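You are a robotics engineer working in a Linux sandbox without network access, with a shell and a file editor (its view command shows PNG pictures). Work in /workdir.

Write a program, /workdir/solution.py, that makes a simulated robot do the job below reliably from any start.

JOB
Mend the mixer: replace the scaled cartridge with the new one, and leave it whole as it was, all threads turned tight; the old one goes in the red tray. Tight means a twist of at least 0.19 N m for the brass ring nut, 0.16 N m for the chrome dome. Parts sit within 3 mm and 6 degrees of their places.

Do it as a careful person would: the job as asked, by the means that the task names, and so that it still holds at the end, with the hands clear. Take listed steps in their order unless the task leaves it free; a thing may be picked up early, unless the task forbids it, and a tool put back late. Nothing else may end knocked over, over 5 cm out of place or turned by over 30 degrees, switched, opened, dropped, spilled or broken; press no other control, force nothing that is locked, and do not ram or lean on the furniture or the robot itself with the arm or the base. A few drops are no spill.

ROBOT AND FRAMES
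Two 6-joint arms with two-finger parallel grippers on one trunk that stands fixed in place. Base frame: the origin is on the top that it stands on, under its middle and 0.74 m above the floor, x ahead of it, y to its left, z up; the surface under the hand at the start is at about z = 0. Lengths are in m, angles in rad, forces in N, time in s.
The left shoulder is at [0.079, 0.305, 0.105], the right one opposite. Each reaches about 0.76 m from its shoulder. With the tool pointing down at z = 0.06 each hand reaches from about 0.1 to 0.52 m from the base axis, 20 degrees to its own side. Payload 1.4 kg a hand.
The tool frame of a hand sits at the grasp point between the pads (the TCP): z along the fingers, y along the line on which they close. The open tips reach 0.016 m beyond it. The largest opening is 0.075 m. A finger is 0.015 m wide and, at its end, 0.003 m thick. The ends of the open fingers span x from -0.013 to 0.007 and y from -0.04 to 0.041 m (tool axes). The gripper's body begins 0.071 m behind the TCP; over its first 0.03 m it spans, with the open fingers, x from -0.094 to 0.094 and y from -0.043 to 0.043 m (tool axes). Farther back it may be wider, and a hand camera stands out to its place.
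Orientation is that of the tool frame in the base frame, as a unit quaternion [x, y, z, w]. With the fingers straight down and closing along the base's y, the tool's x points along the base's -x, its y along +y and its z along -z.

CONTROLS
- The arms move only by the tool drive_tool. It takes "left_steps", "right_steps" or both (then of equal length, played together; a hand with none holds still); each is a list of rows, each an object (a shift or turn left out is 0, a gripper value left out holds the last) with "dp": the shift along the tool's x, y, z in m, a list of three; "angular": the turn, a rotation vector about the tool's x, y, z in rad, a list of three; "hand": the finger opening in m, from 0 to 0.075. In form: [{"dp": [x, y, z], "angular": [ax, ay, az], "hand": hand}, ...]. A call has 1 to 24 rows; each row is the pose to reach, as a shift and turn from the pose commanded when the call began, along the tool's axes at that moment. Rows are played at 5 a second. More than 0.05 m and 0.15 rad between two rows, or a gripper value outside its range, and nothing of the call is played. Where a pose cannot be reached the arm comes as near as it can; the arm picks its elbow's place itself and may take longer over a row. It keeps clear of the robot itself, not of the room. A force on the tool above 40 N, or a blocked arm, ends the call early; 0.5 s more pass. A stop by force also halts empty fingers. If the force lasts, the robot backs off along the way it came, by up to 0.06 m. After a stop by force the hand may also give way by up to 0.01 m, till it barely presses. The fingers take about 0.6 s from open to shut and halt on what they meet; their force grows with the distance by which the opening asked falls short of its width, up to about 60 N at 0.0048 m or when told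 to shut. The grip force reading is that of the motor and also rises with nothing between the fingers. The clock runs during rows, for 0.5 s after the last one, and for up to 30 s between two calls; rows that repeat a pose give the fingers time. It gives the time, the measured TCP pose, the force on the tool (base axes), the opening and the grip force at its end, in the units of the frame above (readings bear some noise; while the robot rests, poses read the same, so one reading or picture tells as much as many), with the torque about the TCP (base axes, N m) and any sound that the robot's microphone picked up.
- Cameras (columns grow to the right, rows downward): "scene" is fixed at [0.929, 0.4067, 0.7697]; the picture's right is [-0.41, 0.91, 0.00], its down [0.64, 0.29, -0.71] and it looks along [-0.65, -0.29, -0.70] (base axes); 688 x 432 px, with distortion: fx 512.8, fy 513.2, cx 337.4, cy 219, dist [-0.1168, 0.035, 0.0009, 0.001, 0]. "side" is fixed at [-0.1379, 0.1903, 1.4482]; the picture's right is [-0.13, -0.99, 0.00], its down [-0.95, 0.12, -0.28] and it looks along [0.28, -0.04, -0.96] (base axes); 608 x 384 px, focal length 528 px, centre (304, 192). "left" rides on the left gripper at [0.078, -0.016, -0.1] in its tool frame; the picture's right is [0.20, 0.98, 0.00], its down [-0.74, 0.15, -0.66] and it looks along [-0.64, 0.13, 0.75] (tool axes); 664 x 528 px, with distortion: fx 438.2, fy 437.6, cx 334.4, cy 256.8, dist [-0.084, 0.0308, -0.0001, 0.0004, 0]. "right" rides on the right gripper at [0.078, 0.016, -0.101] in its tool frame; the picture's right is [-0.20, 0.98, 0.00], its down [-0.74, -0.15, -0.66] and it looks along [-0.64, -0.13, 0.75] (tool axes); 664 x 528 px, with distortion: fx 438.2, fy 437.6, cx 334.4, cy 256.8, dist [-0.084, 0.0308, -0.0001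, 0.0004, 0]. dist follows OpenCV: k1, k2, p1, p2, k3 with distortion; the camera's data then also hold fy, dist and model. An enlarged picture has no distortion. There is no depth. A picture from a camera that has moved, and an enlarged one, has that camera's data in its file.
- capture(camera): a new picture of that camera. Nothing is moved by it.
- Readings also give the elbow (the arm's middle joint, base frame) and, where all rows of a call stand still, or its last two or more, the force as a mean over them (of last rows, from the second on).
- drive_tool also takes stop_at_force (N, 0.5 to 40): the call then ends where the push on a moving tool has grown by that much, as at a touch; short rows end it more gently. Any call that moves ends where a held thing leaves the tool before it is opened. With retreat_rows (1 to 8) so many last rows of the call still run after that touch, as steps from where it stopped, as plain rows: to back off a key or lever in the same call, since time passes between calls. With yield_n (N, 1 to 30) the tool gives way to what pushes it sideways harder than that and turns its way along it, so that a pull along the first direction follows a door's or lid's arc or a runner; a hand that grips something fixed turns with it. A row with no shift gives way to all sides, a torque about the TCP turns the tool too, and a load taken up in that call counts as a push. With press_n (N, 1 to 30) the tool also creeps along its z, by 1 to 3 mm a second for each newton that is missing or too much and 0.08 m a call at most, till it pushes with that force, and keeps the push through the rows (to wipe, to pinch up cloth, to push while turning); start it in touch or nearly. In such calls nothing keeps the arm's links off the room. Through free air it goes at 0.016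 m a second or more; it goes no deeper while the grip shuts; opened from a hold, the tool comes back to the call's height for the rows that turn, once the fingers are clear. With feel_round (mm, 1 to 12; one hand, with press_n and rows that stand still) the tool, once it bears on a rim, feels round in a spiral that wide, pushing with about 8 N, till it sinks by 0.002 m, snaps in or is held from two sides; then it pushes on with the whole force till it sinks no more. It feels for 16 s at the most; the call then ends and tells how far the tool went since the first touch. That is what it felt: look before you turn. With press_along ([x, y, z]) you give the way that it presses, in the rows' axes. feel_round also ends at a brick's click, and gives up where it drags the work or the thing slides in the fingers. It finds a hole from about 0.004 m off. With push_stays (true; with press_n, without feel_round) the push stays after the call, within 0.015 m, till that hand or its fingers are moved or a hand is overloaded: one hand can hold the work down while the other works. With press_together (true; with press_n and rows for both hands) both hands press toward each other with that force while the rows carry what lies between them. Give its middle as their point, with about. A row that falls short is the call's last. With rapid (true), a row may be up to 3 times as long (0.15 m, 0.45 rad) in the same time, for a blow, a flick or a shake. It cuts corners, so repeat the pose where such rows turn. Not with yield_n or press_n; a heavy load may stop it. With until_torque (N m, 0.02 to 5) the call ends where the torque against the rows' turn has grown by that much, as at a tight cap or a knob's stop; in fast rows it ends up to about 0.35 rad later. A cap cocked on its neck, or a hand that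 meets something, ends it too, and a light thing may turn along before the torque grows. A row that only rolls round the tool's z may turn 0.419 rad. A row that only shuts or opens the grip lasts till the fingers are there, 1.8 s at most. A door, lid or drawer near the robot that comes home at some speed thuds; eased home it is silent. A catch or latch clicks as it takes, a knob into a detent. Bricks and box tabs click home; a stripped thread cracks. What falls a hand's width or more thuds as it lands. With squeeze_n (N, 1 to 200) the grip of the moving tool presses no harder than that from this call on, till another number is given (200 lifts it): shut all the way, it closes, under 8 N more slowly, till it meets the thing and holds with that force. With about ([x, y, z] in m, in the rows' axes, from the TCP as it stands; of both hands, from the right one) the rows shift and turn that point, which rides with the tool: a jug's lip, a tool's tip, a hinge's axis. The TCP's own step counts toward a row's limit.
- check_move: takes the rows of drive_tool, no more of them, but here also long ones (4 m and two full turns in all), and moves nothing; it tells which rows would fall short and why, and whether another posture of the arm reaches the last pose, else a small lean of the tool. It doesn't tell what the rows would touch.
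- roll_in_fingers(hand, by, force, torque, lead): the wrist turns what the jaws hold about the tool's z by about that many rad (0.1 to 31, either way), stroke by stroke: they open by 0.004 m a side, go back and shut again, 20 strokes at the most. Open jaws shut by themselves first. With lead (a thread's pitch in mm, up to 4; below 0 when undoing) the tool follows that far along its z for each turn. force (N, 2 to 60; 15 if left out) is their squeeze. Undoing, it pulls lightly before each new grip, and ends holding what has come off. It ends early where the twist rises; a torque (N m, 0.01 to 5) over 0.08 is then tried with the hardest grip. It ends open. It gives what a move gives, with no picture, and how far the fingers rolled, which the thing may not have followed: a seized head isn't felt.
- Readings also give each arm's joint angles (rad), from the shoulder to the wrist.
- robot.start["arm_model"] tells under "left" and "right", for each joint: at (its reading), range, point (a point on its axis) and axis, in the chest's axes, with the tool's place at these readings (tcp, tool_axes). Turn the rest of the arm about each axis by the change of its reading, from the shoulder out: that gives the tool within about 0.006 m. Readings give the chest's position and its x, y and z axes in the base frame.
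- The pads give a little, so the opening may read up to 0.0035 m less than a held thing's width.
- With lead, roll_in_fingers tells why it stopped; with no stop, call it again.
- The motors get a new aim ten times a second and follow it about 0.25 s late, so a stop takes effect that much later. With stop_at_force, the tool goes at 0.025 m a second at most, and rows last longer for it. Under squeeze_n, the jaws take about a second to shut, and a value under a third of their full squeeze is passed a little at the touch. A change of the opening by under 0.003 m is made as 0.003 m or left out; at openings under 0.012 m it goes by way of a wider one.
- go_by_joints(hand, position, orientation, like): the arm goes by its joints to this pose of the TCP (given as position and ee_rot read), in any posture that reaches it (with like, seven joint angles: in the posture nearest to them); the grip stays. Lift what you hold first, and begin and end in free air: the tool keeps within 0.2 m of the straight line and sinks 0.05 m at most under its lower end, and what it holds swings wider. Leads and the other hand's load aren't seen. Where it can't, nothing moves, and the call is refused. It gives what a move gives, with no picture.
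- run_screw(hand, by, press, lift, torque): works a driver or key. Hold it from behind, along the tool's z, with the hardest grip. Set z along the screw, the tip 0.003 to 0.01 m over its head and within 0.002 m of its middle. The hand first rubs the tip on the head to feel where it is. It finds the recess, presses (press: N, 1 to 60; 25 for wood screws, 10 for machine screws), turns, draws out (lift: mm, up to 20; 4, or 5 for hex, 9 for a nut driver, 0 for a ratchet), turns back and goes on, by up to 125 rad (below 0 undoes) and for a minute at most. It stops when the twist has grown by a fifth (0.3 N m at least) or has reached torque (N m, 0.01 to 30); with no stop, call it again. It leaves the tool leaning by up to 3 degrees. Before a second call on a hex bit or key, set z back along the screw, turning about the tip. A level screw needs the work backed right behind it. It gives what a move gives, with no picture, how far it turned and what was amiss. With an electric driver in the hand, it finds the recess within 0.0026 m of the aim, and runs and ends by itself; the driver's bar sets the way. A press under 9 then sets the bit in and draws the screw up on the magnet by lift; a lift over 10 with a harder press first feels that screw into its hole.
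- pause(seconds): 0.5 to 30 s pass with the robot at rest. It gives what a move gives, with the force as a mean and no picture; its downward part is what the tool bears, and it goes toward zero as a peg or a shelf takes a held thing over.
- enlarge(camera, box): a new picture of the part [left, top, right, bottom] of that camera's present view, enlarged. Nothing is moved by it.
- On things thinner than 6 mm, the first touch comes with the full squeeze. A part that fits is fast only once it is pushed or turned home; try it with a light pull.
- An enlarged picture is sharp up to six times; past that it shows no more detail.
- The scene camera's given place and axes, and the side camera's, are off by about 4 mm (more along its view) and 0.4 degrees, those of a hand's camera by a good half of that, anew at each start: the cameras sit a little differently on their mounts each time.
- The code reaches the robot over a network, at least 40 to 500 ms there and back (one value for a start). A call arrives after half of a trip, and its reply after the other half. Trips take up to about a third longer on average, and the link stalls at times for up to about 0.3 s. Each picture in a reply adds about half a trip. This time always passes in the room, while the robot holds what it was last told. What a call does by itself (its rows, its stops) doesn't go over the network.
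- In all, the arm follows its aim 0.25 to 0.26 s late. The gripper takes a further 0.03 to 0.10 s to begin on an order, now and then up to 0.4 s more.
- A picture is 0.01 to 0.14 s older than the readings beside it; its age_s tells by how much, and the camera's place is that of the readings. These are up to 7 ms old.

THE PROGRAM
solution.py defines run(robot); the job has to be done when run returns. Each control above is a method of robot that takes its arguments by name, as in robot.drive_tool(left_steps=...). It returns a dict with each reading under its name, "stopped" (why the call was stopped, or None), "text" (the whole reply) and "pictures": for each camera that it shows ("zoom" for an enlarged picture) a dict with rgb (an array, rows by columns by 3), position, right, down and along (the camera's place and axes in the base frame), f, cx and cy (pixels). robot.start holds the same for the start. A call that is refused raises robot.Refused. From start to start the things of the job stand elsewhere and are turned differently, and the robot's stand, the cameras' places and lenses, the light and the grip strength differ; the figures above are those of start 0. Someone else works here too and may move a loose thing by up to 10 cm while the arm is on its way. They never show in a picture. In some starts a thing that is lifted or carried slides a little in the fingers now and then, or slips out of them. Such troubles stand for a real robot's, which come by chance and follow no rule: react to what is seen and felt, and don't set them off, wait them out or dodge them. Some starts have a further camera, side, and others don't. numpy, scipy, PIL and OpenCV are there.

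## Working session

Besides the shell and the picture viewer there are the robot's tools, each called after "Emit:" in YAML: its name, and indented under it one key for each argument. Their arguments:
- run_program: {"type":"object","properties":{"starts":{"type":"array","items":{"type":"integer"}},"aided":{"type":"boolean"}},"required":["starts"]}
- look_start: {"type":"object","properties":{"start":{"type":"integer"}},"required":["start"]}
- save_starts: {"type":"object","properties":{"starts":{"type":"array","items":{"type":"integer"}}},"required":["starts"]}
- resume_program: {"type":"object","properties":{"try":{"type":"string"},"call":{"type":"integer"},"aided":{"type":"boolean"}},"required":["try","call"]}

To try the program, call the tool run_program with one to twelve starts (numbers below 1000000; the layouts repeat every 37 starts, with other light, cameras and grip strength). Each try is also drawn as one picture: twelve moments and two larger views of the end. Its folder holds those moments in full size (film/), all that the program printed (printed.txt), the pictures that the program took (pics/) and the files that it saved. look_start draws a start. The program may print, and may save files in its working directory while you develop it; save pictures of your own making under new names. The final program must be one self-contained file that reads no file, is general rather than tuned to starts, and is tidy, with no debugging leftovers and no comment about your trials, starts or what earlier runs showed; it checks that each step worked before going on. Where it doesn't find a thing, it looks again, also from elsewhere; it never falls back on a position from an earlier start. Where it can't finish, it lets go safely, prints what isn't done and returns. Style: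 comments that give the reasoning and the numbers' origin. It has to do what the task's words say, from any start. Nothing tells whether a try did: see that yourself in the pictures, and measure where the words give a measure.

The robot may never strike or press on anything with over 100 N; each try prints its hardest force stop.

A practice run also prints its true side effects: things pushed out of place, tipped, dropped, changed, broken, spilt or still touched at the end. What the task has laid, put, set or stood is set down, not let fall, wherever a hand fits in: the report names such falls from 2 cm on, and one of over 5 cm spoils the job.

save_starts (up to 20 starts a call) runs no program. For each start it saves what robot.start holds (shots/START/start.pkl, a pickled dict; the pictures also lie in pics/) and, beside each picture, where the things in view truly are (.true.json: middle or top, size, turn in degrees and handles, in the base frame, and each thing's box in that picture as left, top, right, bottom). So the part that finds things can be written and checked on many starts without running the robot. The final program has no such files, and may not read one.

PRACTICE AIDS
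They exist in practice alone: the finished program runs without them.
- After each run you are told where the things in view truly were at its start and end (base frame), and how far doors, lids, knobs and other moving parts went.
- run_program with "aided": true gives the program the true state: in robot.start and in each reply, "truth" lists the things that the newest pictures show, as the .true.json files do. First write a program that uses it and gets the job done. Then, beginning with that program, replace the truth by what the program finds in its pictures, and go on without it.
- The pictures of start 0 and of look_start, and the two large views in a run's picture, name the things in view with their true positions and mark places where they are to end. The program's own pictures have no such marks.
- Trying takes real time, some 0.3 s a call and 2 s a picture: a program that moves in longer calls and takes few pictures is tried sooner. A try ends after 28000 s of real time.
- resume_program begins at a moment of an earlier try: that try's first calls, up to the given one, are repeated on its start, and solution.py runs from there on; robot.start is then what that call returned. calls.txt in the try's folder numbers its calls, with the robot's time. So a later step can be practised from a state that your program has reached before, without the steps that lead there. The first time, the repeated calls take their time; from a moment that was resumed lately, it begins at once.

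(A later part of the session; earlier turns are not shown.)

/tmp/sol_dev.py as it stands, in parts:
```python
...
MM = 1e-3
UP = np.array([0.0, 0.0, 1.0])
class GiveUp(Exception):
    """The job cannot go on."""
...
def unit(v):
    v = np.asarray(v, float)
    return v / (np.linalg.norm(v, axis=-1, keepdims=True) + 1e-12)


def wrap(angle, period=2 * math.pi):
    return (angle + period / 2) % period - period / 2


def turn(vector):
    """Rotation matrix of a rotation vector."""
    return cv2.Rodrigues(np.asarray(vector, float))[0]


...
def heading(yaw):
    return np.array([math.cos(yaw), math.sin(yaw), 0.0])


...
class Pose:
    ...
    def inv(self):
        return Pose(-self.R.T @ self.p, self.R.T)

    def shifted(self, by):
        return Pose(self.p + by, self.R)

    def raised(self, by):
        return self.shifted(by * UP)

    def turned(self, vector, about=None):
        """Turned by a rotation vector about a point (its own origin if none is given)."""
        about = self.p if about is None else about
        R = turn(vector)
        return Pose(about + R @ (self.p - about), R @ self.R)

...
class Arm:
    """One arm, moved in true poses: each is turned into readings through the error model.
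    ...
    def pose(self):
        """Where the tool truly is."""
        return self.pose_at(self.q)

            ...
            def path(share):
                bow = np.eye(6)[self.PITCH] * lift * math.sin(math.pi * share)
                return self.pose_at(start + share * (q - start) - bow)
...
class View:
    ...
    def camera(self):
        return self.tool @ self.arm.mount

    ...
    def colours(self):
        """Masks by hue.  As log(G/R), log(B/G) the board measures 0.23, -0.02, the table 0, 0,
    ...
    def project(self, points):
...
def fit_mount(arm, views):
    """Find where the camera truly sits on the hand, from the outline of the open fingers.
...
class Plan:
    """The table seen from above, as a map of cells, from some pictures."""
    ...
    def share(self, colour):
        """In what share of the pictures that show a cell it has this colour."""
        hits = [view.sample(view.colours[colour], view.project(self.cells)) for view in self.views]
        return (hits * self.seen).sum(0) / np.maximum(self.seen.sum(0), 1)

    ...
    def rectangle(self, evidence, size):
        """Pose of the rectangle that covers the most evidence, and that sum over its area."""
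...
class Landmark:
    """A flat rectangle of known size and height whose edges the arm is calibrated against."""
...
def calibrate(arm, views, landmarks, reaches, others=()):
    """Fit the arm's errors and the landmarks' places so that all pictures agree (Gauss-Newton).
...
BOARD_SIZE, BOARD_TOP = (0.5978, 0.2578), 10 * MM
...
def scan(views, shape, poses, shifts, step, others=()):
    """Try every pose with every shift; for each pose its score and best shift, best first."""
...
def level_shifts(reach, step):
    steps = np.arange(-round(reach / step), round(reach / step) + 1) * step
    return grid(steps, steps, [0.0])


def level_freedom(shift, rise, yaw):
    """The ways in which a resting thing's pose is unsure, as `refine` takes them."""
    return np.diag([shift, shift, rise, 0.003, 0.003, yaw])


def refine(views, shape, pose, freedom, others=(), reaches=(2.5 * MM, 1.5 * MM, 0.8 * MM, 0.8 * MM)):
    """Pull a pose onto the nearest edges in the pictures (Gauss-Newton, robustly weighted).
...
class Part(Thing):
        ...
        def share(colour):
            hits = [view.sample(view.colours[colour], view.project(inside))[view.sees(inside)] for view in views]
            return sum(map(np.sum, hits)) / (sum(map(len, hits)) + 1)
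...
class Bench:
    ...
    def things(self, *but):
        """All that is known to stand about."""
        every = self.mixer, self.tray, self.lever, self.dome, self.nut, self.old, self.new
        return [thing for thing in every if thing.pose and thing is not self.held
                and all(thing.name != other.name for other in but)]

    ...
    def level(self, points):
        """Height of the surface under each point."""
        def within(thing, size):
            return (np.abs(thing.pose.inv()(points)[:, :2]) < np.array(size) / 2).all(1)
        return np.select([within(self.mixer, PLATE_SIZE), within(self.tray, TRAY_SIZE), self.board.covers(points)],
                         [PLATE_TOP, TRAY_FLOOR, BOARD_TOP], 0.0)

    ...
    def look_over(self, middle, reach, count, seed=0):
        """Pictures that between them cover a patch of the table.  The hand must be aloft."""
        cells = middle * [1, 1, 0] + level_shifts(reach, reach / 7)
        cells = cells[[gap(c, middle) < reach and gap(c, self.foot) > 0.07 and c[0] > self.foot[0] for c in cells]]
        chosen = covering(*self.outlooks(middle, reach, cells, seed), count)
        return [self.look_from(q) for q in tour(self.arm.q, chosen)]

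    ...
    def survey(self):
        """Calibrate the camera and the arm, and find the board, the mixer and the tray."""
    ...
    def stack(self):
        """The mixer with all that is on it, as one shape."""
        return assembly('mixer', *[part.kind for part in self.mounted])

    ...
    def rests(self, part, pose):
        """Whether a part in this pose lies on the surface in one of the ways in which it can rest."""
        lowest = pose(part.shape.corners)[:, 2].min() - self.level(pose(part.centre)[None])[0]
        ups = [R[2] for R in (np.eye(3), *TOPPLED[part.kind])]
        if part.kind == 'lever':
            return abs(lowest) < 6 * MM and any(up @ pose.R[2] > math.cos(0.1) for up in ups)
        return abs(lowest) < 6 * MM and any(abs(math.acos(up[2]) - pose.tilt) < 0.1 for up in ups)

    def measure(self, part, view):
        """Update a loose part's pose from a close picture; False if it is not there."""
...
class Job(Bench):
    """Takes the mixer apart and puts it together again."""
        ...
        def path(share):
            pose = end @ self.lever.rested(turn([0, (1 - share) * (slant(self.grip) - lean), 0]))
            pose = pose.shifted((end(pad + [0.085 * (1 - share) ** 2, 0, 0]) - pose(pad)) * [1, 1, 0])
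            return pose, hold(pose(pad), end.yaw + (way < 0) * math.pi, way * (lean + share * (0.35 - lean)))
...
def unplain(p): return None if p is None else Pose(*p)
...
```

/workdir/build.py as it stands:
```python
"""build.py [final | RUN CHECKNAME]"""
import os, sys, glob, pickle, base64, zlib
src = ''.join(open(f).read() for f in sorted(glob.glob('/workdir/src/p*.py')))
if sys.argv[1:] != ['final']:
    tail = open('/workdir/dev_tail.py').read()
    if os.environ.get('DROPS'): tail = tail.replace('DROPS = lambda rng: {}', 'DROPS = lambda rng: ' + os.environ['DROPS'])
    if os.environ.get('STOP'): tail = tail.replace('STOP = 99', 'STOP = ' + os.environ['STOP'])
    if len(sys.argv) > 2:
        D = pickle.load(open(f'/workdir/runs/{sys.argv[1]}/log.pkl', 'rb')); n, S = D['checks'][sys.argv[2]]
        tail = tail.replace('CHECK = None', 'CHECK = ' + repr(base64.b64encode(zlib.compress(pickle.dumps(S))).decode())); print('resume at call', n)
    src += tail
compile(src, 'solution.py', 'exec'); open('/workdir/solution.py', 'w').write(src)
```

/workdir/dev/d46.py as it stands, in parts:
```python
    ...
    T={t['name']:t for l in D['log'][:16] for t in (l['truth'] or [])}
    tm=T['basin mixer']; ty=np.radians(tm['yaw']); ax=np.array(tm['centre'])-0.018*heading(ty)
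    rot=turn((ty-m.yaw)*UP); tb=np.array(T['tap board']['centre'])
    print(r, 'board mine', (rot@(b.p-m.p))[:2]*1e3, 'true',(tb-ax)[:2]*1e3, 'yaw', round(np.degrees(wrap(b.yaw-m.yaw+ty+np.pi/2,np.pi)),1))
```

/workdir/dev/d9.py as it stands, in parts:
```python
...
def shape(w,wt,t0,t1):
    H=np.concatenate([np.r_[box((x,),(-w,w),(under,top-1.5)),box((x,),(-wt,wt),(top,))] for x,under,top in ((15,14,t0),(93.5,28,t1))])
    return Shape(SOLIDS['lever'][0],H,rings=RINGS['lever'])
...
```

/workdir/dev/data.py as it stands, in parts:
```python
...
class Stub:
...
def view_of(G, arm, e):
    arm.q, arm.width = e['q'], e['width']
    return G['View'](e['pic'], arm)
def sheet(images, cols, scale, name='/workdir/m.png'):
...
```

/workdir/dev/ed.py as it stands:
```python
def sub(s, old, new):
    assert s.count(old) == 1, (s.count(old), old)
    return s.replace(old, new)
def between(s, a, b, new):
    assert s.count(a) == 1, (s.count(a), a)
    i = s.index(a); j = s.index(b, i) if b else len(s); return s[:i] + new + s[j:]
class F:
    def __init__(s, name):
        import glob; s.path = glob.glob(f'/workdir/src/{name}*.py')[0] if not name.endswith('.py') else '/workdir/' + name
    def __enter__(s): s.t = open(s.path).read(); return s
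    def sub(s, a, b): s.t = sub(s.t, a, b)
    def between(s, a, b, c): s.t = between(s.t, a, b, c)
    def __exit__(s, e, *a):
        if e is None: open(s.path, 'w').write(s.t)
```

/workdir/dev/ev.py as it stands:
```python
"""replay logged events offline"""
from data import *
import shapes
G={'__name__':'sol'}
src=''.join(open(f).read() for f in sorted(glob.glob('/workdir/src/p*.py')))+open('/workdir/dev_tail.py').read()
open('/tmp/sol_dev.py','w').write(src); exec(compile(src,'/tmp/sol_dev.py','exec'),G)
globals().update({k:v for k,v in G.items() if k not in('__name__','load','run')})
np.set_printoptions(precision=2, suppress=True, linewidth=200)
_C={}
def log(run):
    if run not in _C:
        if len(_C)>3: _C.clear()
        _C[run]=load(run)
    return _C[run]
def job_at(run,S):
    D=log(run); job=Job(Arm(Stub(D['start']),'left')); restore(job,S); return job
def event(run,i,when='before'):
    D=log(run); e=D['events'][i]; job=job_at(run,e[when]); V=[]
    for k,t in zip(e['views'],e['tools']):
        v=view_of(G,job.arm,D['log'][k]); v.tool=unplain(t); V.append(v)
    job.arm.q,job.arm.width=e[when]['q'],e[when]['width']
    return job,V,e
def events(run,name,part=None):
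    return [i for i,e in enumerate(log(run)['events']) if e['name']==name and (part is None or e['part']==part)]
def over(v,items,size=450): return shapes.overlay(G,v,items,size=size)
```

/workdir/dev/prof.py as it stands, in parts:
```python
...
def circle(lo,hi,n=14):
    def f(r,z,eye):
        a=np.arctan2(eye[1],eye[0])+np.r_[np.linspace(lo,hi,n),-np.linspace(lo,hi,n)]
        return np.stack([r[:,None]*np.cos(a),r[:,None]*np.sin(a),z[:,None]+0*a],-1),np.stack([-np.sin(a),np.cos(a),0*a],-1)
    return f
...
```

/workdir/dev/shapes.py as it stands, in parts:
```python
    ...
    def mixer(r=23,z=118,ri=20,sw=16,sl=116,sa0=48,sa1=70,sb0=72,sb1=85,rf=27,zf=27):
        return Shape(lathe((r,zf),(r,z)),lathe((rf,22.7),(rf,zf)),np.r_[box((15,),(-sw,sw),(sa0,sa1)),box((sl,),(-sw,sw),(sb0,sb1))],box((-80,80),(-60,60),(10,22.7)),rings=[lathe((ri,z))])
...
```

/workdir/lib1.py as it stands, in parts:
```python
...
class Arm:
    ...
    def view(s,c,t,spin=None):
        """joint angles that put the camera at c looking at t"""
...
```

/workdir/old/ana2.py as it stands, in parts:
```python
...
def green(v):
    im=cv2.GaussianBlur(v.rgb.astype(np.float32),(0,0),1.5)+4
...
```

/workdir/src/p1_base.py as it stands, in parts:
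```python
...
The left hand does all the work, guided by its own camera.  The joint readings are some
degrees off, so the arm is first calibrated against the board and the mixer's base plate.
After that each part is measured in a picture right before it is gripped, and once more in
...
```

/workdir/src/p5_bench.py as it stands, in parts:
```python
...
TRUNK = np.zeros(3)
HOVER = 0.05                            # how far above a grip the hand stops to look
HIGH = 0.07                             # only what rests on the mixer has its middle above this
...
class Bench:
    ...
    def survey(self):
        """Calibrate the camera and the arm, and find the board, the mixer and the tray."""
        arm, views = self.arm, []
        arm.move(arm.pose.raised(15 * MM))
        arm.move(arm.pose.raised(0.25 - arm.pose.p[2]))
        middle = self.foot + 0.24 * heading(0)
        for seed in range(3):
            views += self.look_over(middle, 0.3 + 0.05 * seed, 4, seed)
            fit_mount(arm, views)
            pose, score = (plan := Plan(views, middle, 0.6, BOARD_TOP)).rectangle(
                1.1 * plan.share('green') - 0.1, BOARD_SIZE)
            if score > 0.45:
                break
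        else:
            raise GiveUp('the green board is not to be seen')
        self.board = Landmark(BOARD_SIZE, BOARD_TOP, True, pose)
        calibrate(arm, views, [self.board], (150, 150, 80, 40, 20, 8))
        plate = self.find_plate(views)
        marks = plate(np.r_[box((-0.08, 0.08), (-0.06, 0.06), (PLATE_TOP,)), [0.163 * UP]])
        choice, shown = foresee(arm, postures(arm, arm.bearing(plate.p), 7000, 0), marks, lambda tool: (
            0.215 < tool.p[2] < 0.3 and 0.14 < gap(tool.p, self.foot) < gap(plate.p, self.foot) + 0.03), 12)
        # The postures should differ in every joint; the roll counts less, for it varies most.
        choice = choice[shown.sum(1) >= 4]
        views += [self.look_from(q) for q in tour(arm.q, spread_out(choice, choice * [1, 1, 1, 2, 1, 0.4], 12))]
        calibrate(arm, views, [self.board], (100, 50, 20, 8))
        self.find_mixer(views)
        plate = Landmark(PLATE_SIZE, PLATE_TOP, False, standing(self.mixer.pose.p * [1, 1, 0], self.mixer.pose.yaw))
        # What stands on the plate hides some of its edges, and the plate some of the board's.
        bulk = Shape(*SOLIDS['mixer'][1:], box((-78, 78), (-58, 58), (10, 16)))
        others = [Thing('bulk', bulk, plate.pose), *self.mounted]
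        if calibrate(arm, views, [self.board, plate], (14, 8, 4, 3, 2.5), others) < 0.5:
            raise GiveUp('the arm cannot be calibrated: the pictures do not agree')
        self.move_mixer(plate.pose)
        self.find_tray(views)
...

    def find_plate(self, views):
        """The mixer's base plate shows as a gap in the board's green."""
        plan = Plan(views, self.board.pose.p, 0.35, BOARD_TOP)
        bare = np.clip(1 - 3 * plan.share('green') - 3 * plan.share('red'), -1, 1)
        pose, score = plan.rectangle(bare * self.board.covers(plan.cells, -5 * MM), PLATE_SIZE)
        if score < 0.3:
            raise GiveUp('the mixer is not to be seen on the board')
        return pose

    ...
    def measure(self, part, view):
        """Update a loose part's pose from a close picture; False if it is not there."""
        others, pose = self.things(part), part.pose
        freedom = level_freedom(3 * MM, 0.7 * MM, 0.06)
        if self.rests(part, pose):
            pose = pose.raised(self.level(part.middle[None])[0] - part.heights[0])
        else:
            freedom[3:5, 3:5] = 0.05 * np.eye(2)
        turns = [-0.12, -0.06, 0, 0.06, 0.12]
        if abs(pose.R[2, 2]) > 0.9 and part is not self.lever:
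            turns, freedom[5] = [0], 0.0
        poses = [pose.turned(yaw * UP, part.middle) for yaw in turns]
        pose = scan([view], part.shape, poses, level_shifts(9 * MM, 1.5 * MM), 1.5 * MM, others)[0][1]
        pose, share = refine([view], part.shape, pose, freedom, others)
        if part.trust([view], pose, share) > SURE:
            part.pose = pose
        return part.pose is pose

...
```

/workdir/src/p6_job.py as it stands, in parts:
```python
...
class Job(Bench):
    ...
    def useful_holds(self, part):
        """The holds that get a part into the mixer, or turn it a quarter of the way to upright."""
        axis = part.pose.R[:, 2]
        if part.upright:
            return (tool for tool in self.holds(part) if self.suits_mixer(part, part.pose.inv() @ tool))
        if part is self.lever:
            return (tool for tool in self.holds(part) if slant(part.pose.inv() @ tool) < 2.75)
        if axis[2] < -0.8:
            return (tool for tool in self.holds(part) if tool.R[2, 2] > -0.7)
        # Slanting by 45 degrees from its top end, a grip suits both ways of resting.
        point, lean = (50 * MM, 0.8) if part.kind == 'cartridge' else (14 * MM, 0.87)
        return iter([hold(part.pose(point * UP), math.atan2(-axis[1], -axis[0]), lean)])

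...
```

```bash
cd /workdir/dev && cat > d47.py <<'E'
from ev import *
r='040_start112'; D=log(r); job,V,e=event(r,0)
tiles=[]
for v in V[:8]:
    im=v.rgb.copy(); g=v.colours['green']>0
    im2=im.copy(); im2[g]=(0.5*im2[g]+[0,120,0]).astype(np.uint8)
    for u in v.project(job.board.pose(job.board.points)): cv2.circle(im2,(int(u[0]),int(u[1])),3,(255,0,255),-1)
    tiles+=[im2] if len(tiles)>=8 else [im,im2]
print(job.arm.white,len(V))
sheet(tiles,4,0.5)
E
python d47.py
```

```text
[1.06 1.02 0.92] 16
```

View /workdir/m.png

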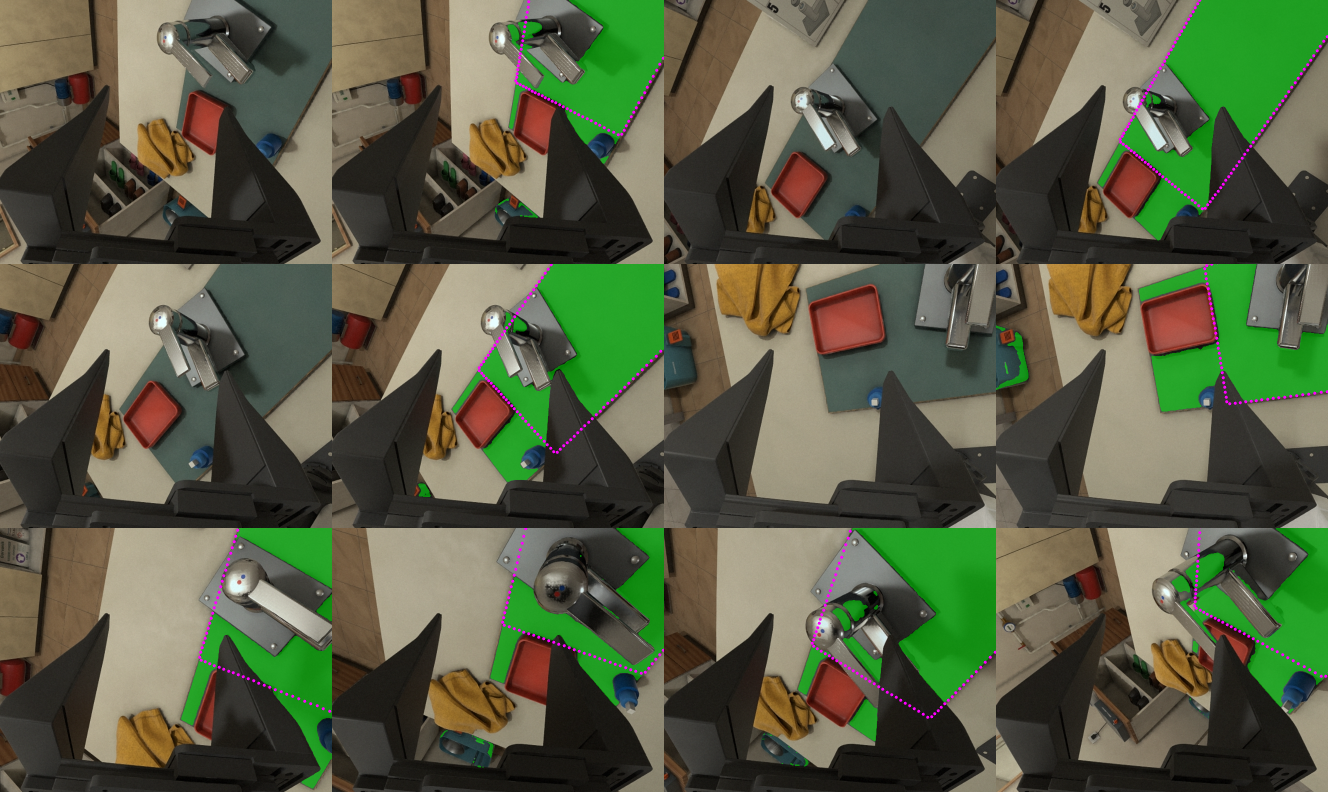

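```bash
cd /workdir/dev && python - <<'E'
from ed import *
with F('p5') as f:
    f.between('''        middle = self.foot + 0.24 * heading(0)
''', '''        plate = self.find_plate(views)
        marks''', '''        for seed in range(3):
            views += self.look_over(self.foot + AHEAD, 0.3 + 0.05 * seed, 4, seed)
            fit_mount(arm, views)
            if self.find_board(views) > 0.45:
                break
        else:
            raise GiveUp('the green board is not to be seen')
        calibrate(arm, views, [self.board], (150, 150, 80, 40, 20, 8))
        # So rough a first fit may take the tray's side for the board's end; the map now tells.
        self.find_board(views)
        calibrate(arm, views, [self.board], (40, 20, 8))
''')
    f.sub('''        calibrate(arm, views, [self.board], (100, 50, 20, 8))
''', '''        calibrate(arm, views, [self.board], (100, 50, 20))
        self.find_board(views)
        calibrate(arm, views, [self.board], (30, 16, 8))
''')
    f.sub('''    def find_plate(self, views):''', '''    def find_board(self, views):
        """The board is the rectangle that covers all the green; returns how much of it is green."""
        plan = Plan(views, self.foot + AHEAD, 0.6, BOARD_TOP)
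        pose, score = plan.rectangle(1.2 * plan.share('green') - 0.2, BOARD_SIZE)
        self.board = Landmark(BOARD_SIZE, BOARD_TOP, True, pose)
        return score

    def find_plate(self, views):''')
    f.sub('''HOVER = 0.05 ''', '''AHEAD = np.array([0.24, 0.0, 0.0])     # from the arm's foot to the middle of its working area
HOVER = 0.05 ''')
with F('p6') as f:
    f.sub("(50 * MM, 0.8) if part.kind", "(53 * MM, 0.8) if part.kind")
E
cat > d48.py <<'E'
"""replay surveys"""
from ev import *
import os,sys,time
latest={}
for p in sorted(glob.glob('/workdir/runs/0[34]*_start*/log.pkl')):
    r=p.split('/')[-2]
    if r>='033' and os.path.getsize(p)>3e6: latest[r.split('_')[1]]=r
RUNS=sorted(latest.values())
if len(sys.argv)>2: RUNS=sys.argv[2:]
else: RUNS=RUNS[int(sys.argv[1])::2]
class Stop(Exception): pass
for r in RUNS:
    D=log(r); job=Job(Arm(Stub(D['start']),'left')); arm=job.arm; L=iter(D['log'])
    if 'truth' not in D['log'][0] or not D['log'][0]['truth']: continue
    arm.move=lambda *a,**k: None
    job.look_over=lambda m,re,count,seed=0:[view_of(G,arm,next(L)) for _ in range(count)]
    job.look_from=lambda q: view_of(G,arm,next(L))
    shares=[]; oc=calibrate
    G['calibrate']=lambda *a,**k: (shares.append(round(oc(*a,**k),2)),shares[-1])[1]
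    def stop(*a): raise Stop
    job.find_tray=stop; t0=time.time()
    try: job.survey()
    except Stop: pass
    except Exception as e: print(r,'EXC',repr(e)); continue
    m=job.mixer.pose; b=job.board.pose
    T={t['name']:t for l in D['log'][:16] for t in (l['truth'] or [])}
    tm=T['basin mixer']; ty=np.radians(tm['yaw']); ax=np.array(tm['centre'])-0.018*heading(ty)
    rot=turn((ty-m.yaw)*UP); tb=np.array(T['tap board']['centre'])
    print(r[-12:], ((rot@(b.p-m.p))[:2]-(tb-ax)[:2])*1e3, round(np.degrees(wrap(b.yaw-m.yaw+ty+np.pi/2,np.pi)),1), shares[0],shares[1],shares[-1],flush=True)
E
(python d48.py 0 > /tmp/a0 2>&1 &  python d48.py 1 > /tmp/a1 2>&1; wait); paste /tmp/a0 /tmp/a1
```

```text
033_start10 [-0.35  0.8 ] -0.0 0.94 0.94 0.98	033_start12 [-0.33 -0.16] -0.0 0.92 0.92 0.98
033_start16 [ 0.35 -0.23] -0.1 0.73 0.73 0.82	033_start22 [-0.47  0.41] -0.1 0.92 0.92 0.98
033_start3 [-0.45  0.71] -0.1 0.9 0.9 0.96	033_start30 [0.15 0.52] -0.2 0.8 0.8 0.82
033_start33 [-0.45  1.36] -0.1 0.93 0.93 0.99	033_start7 [-0.06 -0.52] -0.2 0.75 0.75 0.81
034_start101 [-0.37  0.16] -0.0 0.91 0.91 0.97	034_start102 [-0.05  0.26] -0.3 0.75 0.75 0.81
034_start103 [-0.36  0.19] -0.1 0.92 0.92 0.98	034_start104 [ 0.21 -0.24] -0.2 0.76 0.76 0.82
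034_start105 [-0.48  0.52] -0.0 0.91 0.91 0.97	034_start106 [-0.44  0.46] -0.0 0.86 0.86 0.96
034_start107 [-0.35  0.71] -0.0 0.96 0.96 0.99	035_start108 [-0.41  0.32] -0.0 0.88 0.88 0.95
035_start110 [-0.3   0.63] -0.3 0.76 0.76 0.84	035_start111 [-0.23  0.32] -0.3 0.76 0.75 0.84
035_start115 [-0.47  0.72] -0.1 0.96 0.96 0.99	036_start116 [-0.28  0.64] -0.0 0.93 0.93 0.98
036_start118 [ 0.05 -0.38] -0.2 0.74 0.73 0.8	036_start119 [-0.13 -2.1 ] -0.2 0.75 0.76 0.86
036_start121 [-0.41  1.14] -0.0 0.95 0.95 0.99	036_start123 [-0.36  0.4 ] -0.0 0.91 0.91 0.98
036_start126 [0.01 0.27] -0.3 0.74 0.74 0.83	036_start144 [-0.39  0.66] -0.0 0.97 0.97 0.98
037_start127 [0.02 0.32] -0.3 0.74 0.73 0.84	037_start128 [-0.46  0.55] -0.0 0.91 0.9 0.97
037_start129 [-0.41 -0.64] 0.0 0.91 0.91 0.97	037_start130 [-0.5   0.59] -0.1 0.95 0.94 0.98
037_start131 [-0.27  0.25] -0.0 0.91 0.91 0.97	037_start132 [ 0.11 -0.44] -0.2 0.77 0.77 0.84
037_start133 [-0.41  0.86] 0.0 0.88 0.88 0.98	037_start134 [-0.4   0.06] -0.0 0.94 0.94 0.99
037_start135 [-0.41  0.59] -0.0 0.92 0.92 0.99	037_start136 [-0.41  1.08] -0.1 0.94 0.94 0.99
037_start138 [-0.43  0.79] -0.1 0.94 0.94 0.98	037_start139 [0.28 0.16] -0.2 0.74 0.74 0.81
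039_start140 [-0.44  0.87] -0.0 0.84 0.84 0.96	039_start141 [-0.12  1.26] -0.3 0.71 0.71 0.82
039_start142 [-0.51  1.  ] -0.0 0.75 0.91 0.97	039_start143 [-0.5   0.61] -0.1 0.78 0.78 0.96
039_start145 [-0.36  1.  ] -0.1 0.86 0.86 0.97	039_start146 [-0.55  1.03] -0.1 0.87 0.87 0.97
040_start109 [-0.4   0.85] -0.0 0.88 0.88 0.97	040_start112 [0.01 0.69] -0.2 0.58 0.75 0.84
040_start113 [-0.24 -0.1 ] -0.1 0.76 0.75 0.82	040_start114 [-0.37  1.  ] -0.1 0.9 0.9 0.97
040_start117 [-0.06  1.4 ] -0.3 0.73 0.74 0.82	040_start120 [-0.22  1.18] -0.3 0.73 0.74 0.85
040_start122 [-0.42  1.19] -0.0 0.83 0.83 0.97	040_start124 [-0.31  0.69] -0.1 0.89 0.88 0.98
040_start125 [-0.44  1.04] -0.0 0.83 0.83 0.97	040_start147 [-0.47  1.18] -0.2 0.82 0.82 0.84
040_start18 EXC error("OpenCV(4.12.0) /io/opencv/modules/calib3d/src/undistort.dispatch.cpp:347: error: (-215:Assertion failed) CV_IS_MAT(_src) && CV_IS_MAT(_dst) && (_src->rows == 1 || _src->cols == 1) && (_dst->rows == 1 || _dst->cols == 1) && _src->cols + _src->rows - 1 == _dst->rows + _dst->cols - 1 && (CV_MAT_TYPE(_src->type) == CV_32FC2 || CV_MAT_TYPE(_src->type) == CV_64FC2) && (CV_MAT_TYPE(_dst->type) == CV_32FC2 || CV_MAT_TYPE(_dst->type) == CV_64FC2) in function 'cvUndistortPointsInternal'\n")	040_start5 [-0.34  0.8 ] -0.0 0.8 0.79 0.98
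```

```bash
cd /workdir/dev && python - <<'E'
from ed import *
with F('p1') as f:
    f.between('''    def project(self, points):''', '''    def on_level''', '''    def distort(self, flat):
        x, y = flat[..., 0], flat[..., 1]
        k1, k2, p1, p2 = self.distortion[:4]
        r2 = np.minimum(x * x + y * y, 2.0)
        radial = 1 + k1 * r2 + k2 * r2 * r2
        return np.stack([x * radial + 2 * p1 * x * y + p2 * (r2 + 2 * x * x),
                         y * radial + 2 * p2 * x * y + p1 * (r2 + 2 * y * y)], -1)

    def project(self, points):
        local = self.camera.inv()(points)
        return self.centre + self.focal * self.distort(local[..., :2] / np.maximum(local[..., 2:], 1e-3))

    def rays(self, pixels):
        flat = bent = (pixels - self.centre) / self.focal
        for _ in range(4):
            flat = flat + bent - self.distort(flat)
        return np.c_[flat, np.ones(len(flat))] @ self.camera.R.T

''')
E
python d48.py 0 040_start18 040_start112; grep -n "on_level\|\.rays" ../src/*.py
cat > d49.py <<'E'
from ev import *
tiles=[]
for r,i in (('040_start18',19),('040_start18',25),('040_start18',29)):
    job,V,e=event(r,i); part=job.new; v=V[0]; p0=part.pose; p1=unplain(e['after']['poses']['new'])
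    print('elev',np.degrees(np.arcsin(unit(v.camera.p-part.middle)[2])),'dist',np.linalg.norm(v.camera.p-part.middle))
    for dz in (-6,-4,-2,0,2,4,6):
        poses=[p0.raised(dz*MM).turned(y*UP,part.middle) for y in (-0.06,0,0.06)]
        s,p=scan([v],part.shape,poses,level_shifts(15*MM,1.0*MM),1.0*MM,job.things(part))[0]
        p,sh=refine([v],part.shape,p,level_freedom(3*MM,0.7*MM,0.06),job.things(part))
        print('  ',dz,round(s,2),round(sh,2),(p0.inv()@p).p*1e3, round((p.p-p0.p)[2]*1e3,1))
    tiles.append(over(v,[(part.shape,p1)]))
sheet(tiles,3,1)
E
python d49.py
```

```text
040_start18 [-0.49  1.19] -0.1 0.86 0.86 0.94
040_start112 [0.01 0.69] -0.2 0.58 0.75 0.84
../src/p1_base.py:632:    def on_level(self, pixels, z):
../src/p1_base.py:633:        rays, eye = self.rays(pixels), self.camera.p
../src/p3_calib.py:117:            found &= view.sees(view.on_level(pixels + (offsets + 4)[:, None] * normals, self.level), 5, 3 * MM)
elev 25.54266125831948 dist 0.16438359716062176
   -6 0.34 0.29 [  6.83  -4.15 -19.12] -6.7
   -4 0.38 0.38 [  3.59  -2.5  -17.19] -3.5
   -2 0.42 0.39 [  1.16   0.99 -12.66] -1.2
   0 0.47 0.43 [-1.48  0.48 -4.9 ] 1.5
   2 0.57 0.53 [-2.42  0.49 -1.36] 2.4
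   4 0.55 0.52 [-2.71  0.51 -0.54] 2.7
   6 0.49 0.35 [-4.54  1.5   3.07] 4.5Traceback (most recent call last):
  File "/workdir/dev/d49.py", line 11, in <module>
    tiles.append(over(v,[(part.shape,p1)]))
                 ~~~~^^^^^^^^^^^^^^^^^^^^^
  File "/workdir/dev/ev.py", line 25, in over
    def over(v,items,size=450): return shapes.overlay(G,v,items,size=size)
                                       ~~~~~~~~~~~~~~^^^^^^^^^^^^^^^^^^^^^
  File "/workdir/dev/shapes.py", line 17, in overlay
    P=[v.project(G['expected_edges'](v,sh,pose,oth,2.5)[0]) for sh,pose,oth in items]
                                                                ^^^^^^^^^^^
ValueError: not enough values to unpack (expected 3, got 2)
```

```bash
cd /workdir/dev && cat > d50.py <<'E'
from ev import *
import os,sys,collections
RUNS=sorted(os.path.basename(p) for p in glob.glob('/workdir/runs/040_*'))[int(sys.argv[1])::2]
for r in RUNS:
  out=[]
  for i in events(r,'measure'):
    job,V,e=event(r,i)
    if not e['result']: continue
    part=getattr(job,e['part']); v=V[0]; p0=unplain(e['after']['poses'][e['part']]); others=job.things(part)
    if not job.rests(part,p0): continue
    z0=p0.p[2]; pl=p0.raised(job.level(p0(part.centre)[None])[0]-p0(part.shape.corners)[:,2].min())
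    sight=v.camera.p-p0(part.centre); sight/=sight[2]; pl=p0.shifted(sight*(pl.p[2]-z0))
    S=[scan([v],part.shape,[pl.shifted(sight*dz*MM)],level_shifts(3*MM,0.5*MM),0.7*MM,others)[0] for dz in range(-6,7,1)]
    k=int(np.argmax([s for s,_ in S]))
    p,sh=refine([v],part.shape,S[k][1],level_freedom(3*MM,3*MM,0.01),others)
    out.append(f"{e['part'][0:2]}{'' if part.upright else '*'} {(z0-pl.p[2])*1e3:.0f}/{k-6}/{(p.p[2]-pl.p[2])*1e3:.0f} {S[6][0]:.2f}>{S[k][0]:.2f}")
  print(r[-3:],' | '.join(out),flush=True)
E
(python d50.py 0 > /tmp/a0 2>&1 &  python d50.py 1 > /tmp/a1 2>&1; wait); cat /tmp/a0 /tmp/a1
```

```text
109 ol 0/1/2 0.50>0.50 | ne 2/5/5 0.36>0.44 | ne 2/6/6 0.38>0.46 | ne 3/4/5 0.34>0.43 | ne 3/4/6 0.34>0.47 | ne 1/3/3 0.57>0.61 | ne 1/1/3 0.56>0.58 | nu 1/3/2 0.63>0.69 | do 2/3/3 0.65>0.72 | le -0/-1/-0 0.62>0.63
113 ol 1/1/2 0.48>0.50 | ne 2/3/4 0.34>0.41 | ne 2/4/3 0.39>0.45 | ne 2/2/3 0.38>0.45 | ne 2/3/3 0.40>0.47 | ne 3/3/3 0.35>0.42 | ne 1/2/1 0.61>0.65 | ne 1/2/2 0.59>0.65 | nu 2/3/4 0.60>0.69 | do 3/6/6 0.53>0.74 | le 0/0/0 0.61>0.61
117 ol 0/3/3 0.44>0.49 | ne* 1/1/1 0.58>0.59 | ne* 2/3/3 0.54>0.69 | ne 2/3/3 0.37>0.42 | ne 2/4/3 0.37>0.43 | ne 2/3/4 0.33>0.43 | ne 2/3/3 0.31>0.40 | ne 1/1/3 0.55>0.57 | nu 2/4/4 0.58>0.68 | do 3/5/5 0.58>0.74 | le 0/0/0 0.63>0.63
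122 ol 0/2/1 0.51>0.53 | ne 2/5/5 0.35>0.45 | ne 3/4/5 0.36>0.45 | ne 3/6/5 0.38>0.46 | ne 3/5/6 0.35>0.44 | ne 3/3/5 0.36>0.44 | ne 1/4/4 0.51>0.57 | nu 2/4/4 0.58>0.68 | do 2/3/4 0.65>0.73 | le 0/-1/0 0.58>0.59
125 le -0/1/-1 0.72>0.74 | ol 1/2/2 0.49>0.51 | ne 2/5/5 0.36>0.43 | ne 3/6/6 0.35>0.47 | ne 3/5/5 0.35>0.46 | ne 2/6/6 0.33>0.46 | ne 2/5/6 0.32>0.44 | ne 1/4/4 0.62>0.66 | ne 1/5/4 0.49>0.53 | nu 2/4/3 0.63>0.67 | do 1/2/3 0.65>0.72 | le 0/1/0 0.64>0.64
t18 ol 0/-1/0 0.49>0.50 | ne* 1/3/2 0.50>0.62 | ne* 1/3/4 0.59>0.62 | ne* 1/4/3 0.49>0.59 | ne 2/5/4 0.35>0.42 | ne 3/5/6 0.33>0.43 | ne 3/4/4 0.34>0.46 | ne 2/4/5 0.27>0.36 | ne 1/3/2 0.52>0.57 | nu 3/4/4 0.60>0.68 | do 2/3/3 0.66>0.74 | le 0/0/0 0.64>0.64
112 ol 1/5/2 0.47>0.51 | ne 2/6/13 0.23>0.30 | ne 2/6/13 0.22>0.31 | ne 0/6/12 0.35>0.42 | ne 3/3/5 0.31>0.42 | ne 3/4/5 0.30>0.41 | ne 2/3/4 0.37>0.44 | ne 1/2/3 0.58>0.61 | nu 2/3/4 0.57>0.66 | do 3/6/5 0.54>0.70 | le 0/1/1 0.66>0.67
114 ol 0/1/1 0.50>0.52 | ne* 1/1/2 0.62>0.63 | ne* 2/3/2 0.54>0.69 | ne 2/3/4 0.37>0.45 | ne 3/6/5 0.37>0.45 | ne 3/3/5 0.36>0.45 | ne 2/3/4 0.38>0.44 | ne 2/3/3 0.42>0.46 | ne 1/1/2 0.57>0.58 | nu 2/4/3 0.59>0.66 | do 2/3/3 0.62>0.71 | le -0/0/-0 0.63>0.63
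120 ol 1/3/3 0.46>0.49 | ne* 1/1/2 0.58>0.61 | ne 2/3/4 0.36>0.43 | ne 2/2/4 0.40>0.47 | ne 1/2/2 0.61>0.63 | ne 1/2/2 0.58>0.59 | nu 1/2/2 0.64>0.71 | do 3/4/5 0.56>0.73 | le -0/0/-0 0.64>0.64 | le 0/1/0 0.67>0.68
124 ol 0/5/3 0.52>0.53 | ne 2/5/4 0.40>0.48 | ne 2/2/3 0.40>0.45 | ne 2/4/3 0.37>0.45 | ne 1/3/3 0.59>0.62 | ne 1/2/3 0.56>0.59 | nu 1/3/3 0.61>0.69 | do 2/3/3 0.61>0.70 | le -0/0/-0 0.62>0.62
147 ol 1/1/2 0.53>0.54 | ne* 1/0/2 0.60>0.60 | ne* 0/1/0 0.61>0.63 | ne 2/3/3 0.37>0.45 | ne 2/3/4 0.36>0.46 | ne 2/2/3 0.39>0.49 | ne 1/1/1 0.58>0.60 | ne 1/1/2 0.59>0.60 | nu 2/6/5 0.57>0.67 | do 2/4/4 0.62>0.67 | le 0/0/0 0.65>0.65
rt5 ol 0/0/1 0.52>0.52 | ne 2/5/5 0.36>0.46 | ne 3/5/4 0.39>0.48 | ne 2/6/5 0.39>0.46 | ne 3/6/7 0.39>0.51 | ne 2/6/5 0.37>0.45 | ne 1/2/3 0.58>0.65 | nu 1/2/1 0.64>0.66 | do 2/3/3 0.65>0.70 | le 0/0/0 0.60>0.60
```

```bash
cd /workdir/dev && python - <<'E'
from ed import *
with F('p5') as f:
    f.sub('''        pose = scan([view], part.shape, poses, level_shifts(9 * MM, 1.5 * MM), 1.5 * MM, others)[0][1]
''', '''        # A lying part is seen at a low angle, where an error in height would put it far off.
        sight = view.camera.p - part.middle
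        heights = [0] if part.upright else [0, -2, 2, 4]
        shifts = np.concatenate([level_shifts(9 * MM, 1.5 * MM) + z * MM * sight / sight[2] for z in heights])
        pose = scan([view], part.shape, poses, shifts, 1.5 * MM, others)[0][1]
''')
E
cat > d49.py <<'E'
from ev import *
import os
for r in sorted(os.path.basename(p) for p in glob.glob('/workdir/runs/040_*')):
  for i in events(r,'measure'):
    job,V,e=event(r,i); part=getattr(job,e['part'])
    if part.upright: continue
    p0=part.pose; p1=unplain(e['after']['poses'][e['part']]); ok=job.measure(part,V[0])
    print(r[-3:],i,e['part'],ok,'was',(p0.inv()@p1).p*1e3,'now',(p0.inv()@part.pose).p*1e3, round((part.pose.p-p0.p)[2]*1e3,1))
E
python d49.py; cd ../runs; for s in 120 125 5; do echo == $s; grep -A14 "RECOVER" 040_start$s/notes.txt | grep -v "measure_held\|closed\|twist\|free\|is_clear\|flank\|measure_mixer" | cut -c1-200; done
```

```text
114 15 new True was [-1.2   0.75 -2.22] now [-1.2   0.75 -2.22] 1.1
114 18 new True was [-1.98  0.52 -0.81] now [-2.28  0.62  0.15] 2.4
117 15 new True was [-0.77  0.46 -0.93] now [-4.76 -0.    1.5 ] 4.7
117 18 new True was [-1.98  1.97 -1.7 ] now [-2.55  2.   -0.24] 2.7
120 15 new True was [-0.97  1.19  1.16] now [-0.97  1.19  1.16] 1.3
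147 15 new True was [-1.27 -1.26  1.44] now [-2.54 -1.36  2.21] 2.7
147 18 new True was [-0.27  0.53  1.79] now [-0.27  0.53  1.79] 0.2
t18 16 new True was [ 0.38  3.02 -0.86] now [-3.76  2.66 -0.65] 3.5
t18 19 new True was [-0.95  0.47 -6.78] now [-2.64  0.48 -0.87] 2.6
t18 22 new True was [-1.27  0.46  0.89] now [-2.54  1.19  1.7 ] 2.7
t18 25 new True was [-1.45 -1.24 -7.7 ] now [-3.66 -0.    0.61] 3.6
t18 29 new True was [1.27 2.63 9.07] now [1.27 2.63 9.07] 1.1
== 120
[462]   RECOVER a move ended early: stopped in row 5 (left hand): the held thing left the tool; the commanded pose is now the measured one w=0.0 z=82 true lever d=[-107.1 -117.6   10. ] yaw=23 tilt=0
[475]   e33 places lever v44 7 [] d=[-123.9 -116.7   25.9] ; d=[-66.2 -18.   34.8] ; d=[-34.5 124.8  26. ] | true lever d=[-107.1 -117.6   10. ] yaw=23 tilt=0
[482]   e34 recognise lever v47 0.7 [] mine d=[-109.  -114.4    8.3] yaw=23 tilt=2 | true lever d=[-107.1 -117.6   10. ] yaw=23 tilt=0
[482]   pick lever pad [ 0.   0.  14.7] z [-3.4  0.  -9.4] access 1.00
[486]   e35 measure lever v48 True [0.68] mine d=[-108.7 -114.1   10.2] yaw=22 tilt=0 | true lever d=[-107.1 -117.6   10. ] yaw=23 tilt=0
[493]   press from  -> short 0.5 lag 0.4 F=1.5 w=71.1 
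[514]   press from mine d=[ -0.1  -0.4 156.7] yaw=-0 tilt=0 | true lever d=[ -0.8   0.7 153. ] yaw=1 tilt=1 -> short 1.6 lag 1.6 F=4.1 w=44.1 true lever d=[ -0.8  -0.3 136. ] yaw=1 tilt=1
[520]    ! heard: snap
[520]   press from mine d=[  0.2  -1.2 138.8] yaw=-0 tilt=0 | true lever d=[ -0.8  -0.3 136. ] yaw=1 tilt=1 -> short 9.2 lag 9.2 F=20.6 w=44.1 true lever d=[  0.2   0.7 136. ] yaw=1 tilt=0
== 125
[ 55]   RECOVER a move ended early: stopped in row 4 (left hand): the held thing left the tool; the commanded pose is now the measured one w=0.0 z=187 true lever d=[ 28.8 -88.1   7. ] yaw=-42 tilt=3
[ 66]   e3 places lever v23 8 [] d=[ -0.5 -72.9  29.2] ; d=[-16.1  79.3  27.6] ; d=[-158.    13.8   15.9] | true lever d=[ 29.8 -89.1  10. ] yaw=-42 tilt=0
[ 72]   e4 recognise lever v26 0.59 [] mine d=[ 29.5 -87.8   9.8] yaw=-41 tilt=4 | true lever d=[ 29.8 -89.1  10. ] yaw=-42 tilt=0
[ 72]   pick lever pad [38. -0. 22.] z [ -0.   0. -10.] access 0.40
[ 76]   e5 measure lever v27 True [0.78] mine d=[ 29.5 -87.    9.7] yaw=-41 tilt=0 | true lever d=[ 29.8 -89.1  10. ] yaw=-42 tilt=0
[ 83]   press from  -> short -1.1 lag -1.1 F=3.7 w=47.0 
[ 97]   press from mine d=[-105.3 -133.1   17.2] yaw=31 tilt=0 | true lever d=[-105.8 -131.    11. ] yaw=30 tilt=4 -> short 3.0 lag 2.8 F=11.6 w=21.3 true lever d=[-107.8 -131.    10. ] yaw=30 tilt=0
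[100] == remove chrome dome t=182.0 cpu=41
== 5
[144]   RECOVER a move ended early: stopped in row 5 (left hand): the held thing left the tool; the commanded pose is now the measured one w=0.0 z=181 true nut d=[  0.   0. 117.] yaw=14 tilt=0
[156]   e9 places nut v27 9 [] d=[145.9 325.4  14.2] ; d=[-59.8 -21.7  33.6] ; d=[ -43.7 -131.    24.2] | true nut d=[  0.   0. 117.] yaw=14 tilt=0
[163]   e10 recognise nut v30 0.34 [] mine d=[133.4 327.9  23.8] yaw=-123 tilt=117 | true nut d=[  0.   0. 117.] yaw=14 tilt=0
[170]   e11 recognise nut v33 0.67 [] mine d=[  0.4   1.  119. ] yaw=2 tilt=1 | true nut d=[  0.   0. 117.] yaw=14 tilt=0
[170]   pick nut pad [ 0.  -0.  18.7] z [ 0.   3.4 -9.4] access 0.80
[175]   e12 measure nut v34 True [0.49] mine d=[  0.1   2.  119.6] yaw=2 tilt=1 | true nut d=[  0.   0. 117.] yaw=14 tilt=0
[181]   press from  -> short 0.2 lag 0.2 F=0.8 w=61.7 
[193]   press from mine d=[-101.8 -247.2   18.3] yaw=30 tilt=0 | true nut d=[-104. -247.   17.] yaw=41 tilt=2 -> short 2.2 lag 2.2 F=7.3 w=36.0 true nut d=[-104. -246.   10.] yaw=41 tilt=0
[196] == remove scaled cartridge t=411.0 cpu=37
```

```bash
cd /workdir/runs; for f in 0[2-4]*/notes.txt; do awk -v f=${f%/notes.txt} '/^\[ *[0-9]+\] ==/{step=$0; sub(/^\[ *[0-9]+\] == /,"",step); sub(/ t=.*/,"",step)} /DROP /{d=1} /RECOVER/{ if(!d && ($0 ~ /left the tool|slipped/)) {s=$0; sub(/.*w=/,"w=",s); print f, step, "|", substr(s,1,90)}; d=0}' $f; done | awk '{k=$1; sub(/.*_start/,"",k); if(!(k $2 $3 in seen)){seen[k $2 $3]=1; print}}'
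```

```text
033_start16 fit new cartridge | w=-90 tilt=90
033_start5 remove ring nut | w=11 tilt=18
034_start102 remove lever | w=-39 tilt=0
036_start121 fit lever | w=-15 tilt=0
036_start122 remove lever | w=32 tilt=169
036_start124 remove lever | w=129 tilt=137
036_start125 fit new cartridge | w=119 tilt=0
036_start125 fit ring nut | w=149 tilt=0
039_start142 fetch lever | w=-64 tilt=0
039_start145 fetch lever | w=179 tilt=0
040_start120 fit lever | w=23 tilt=0
040_start125 remove lever | w=-42 tilt=3
```

```bash
cd /workdir/runs; for f in 0[2-4]*/notes.txt; do grep -H -B3 "RECOVER.*\(left the tool\|slipped\)" $f | grep -q DROP || grep -H "RECOVER.*\(left the tool\|slipped\)" $f | sed 's/notes.txt//; s/a move ended early: stopped in//; s/(left hand): the held thing left the tool; the commanded pose is now the measured one//' | cut -c1-150; done; cd ..; DROPS="dict([(rng.choice(['remove_lever','remove_dome','remove_nut','remove_old']), rng.choice([0, rng.uniform(0.1,1)])), (rng.choice(['fit_new','fit_nut','fit_dome','fit_lever']), rng.choice([0, rng.uniform(0.1,1)]))])" python build.py
```

```text
033_start16/:[180]   RECOVER  row 5  w=0.0 z=75 true new d=[-247.3  108.    -7. ] yaw=-90 tilt=90
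033_start5/:[134]   RECOVER  row 6  w=0.0 z=182 true nut d=[  2.   1. 118.] yaw=11 tilt=18
034_start102/:[ 77]   RECOVER  row 5  w=0.0 z=192 true lever d=[  39.1 -116.7   10. ] yaw=-39 tilt=0
036_start121/:[380]   RECOVER  row 5  w=0.0 z=80 true lever d=[ -93.2 -129.3   10. ] yaw=-15 tilt=0
036_start122/:[ 49]   RECOVER  row 7  w=0.0 z=184 true lever d=[-104.5 -195.9    0. ] yaw=32 tilt=169
036_start124/:[ 45]   RECOVER  row 7  w=0.0 z=179 true lever d=[-96.7 -66.   -2. ] yaw=129 tilt=137
036_start125/:[373]   RECOVER  row 4  w=0.0 z=135 true new d=[-104.  155.   10.] yaw=119 tilt=0
036_start125/:[493]   RECOVER  row 5  w=0.0 z=84 true nut d=[-106. -246.   10.] yaw=149 tilt=0
036_start125/:[513]   RECOVER  row 5  w=0.0 z=85 true nut d=[-109. -243.   10.] yaw=150 tilt=0
039_start142/:[279]   RECOVER  row 3  w=0.0 z=66 true lever d=[  -6.2 -185.4   10. ] yaw=-64 tilt=0
039_start145/:[225]   RECOVER  row 5  w=0.0 z=191 true lever d=[ -93.  -131.4   10. ] yaw=179 tilt=0
039_start145/:[282]   RECOVER  row 5  w=0.0 z=189 true lever d=[-190.6 -123.3  -11. ] yaw=-133 tilt=169
040_start120/:[462]   RECOVER  row 5  w=0.0 z=82 true lever d=[-107.1 -117.6   10. ] yaw=23 tilt=0
040_start125/:[ 55]   RECOVER  row 4  w=0.0 z=187 true lever d=[ 28.8 -88.1   7. ] yaw=-42 tilt=3
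040_start5/:[144]   RECOVER  row 5  w=0.0 z=181 true nut d=[  0.   0. 117.] yaw=14 tilt=0
```

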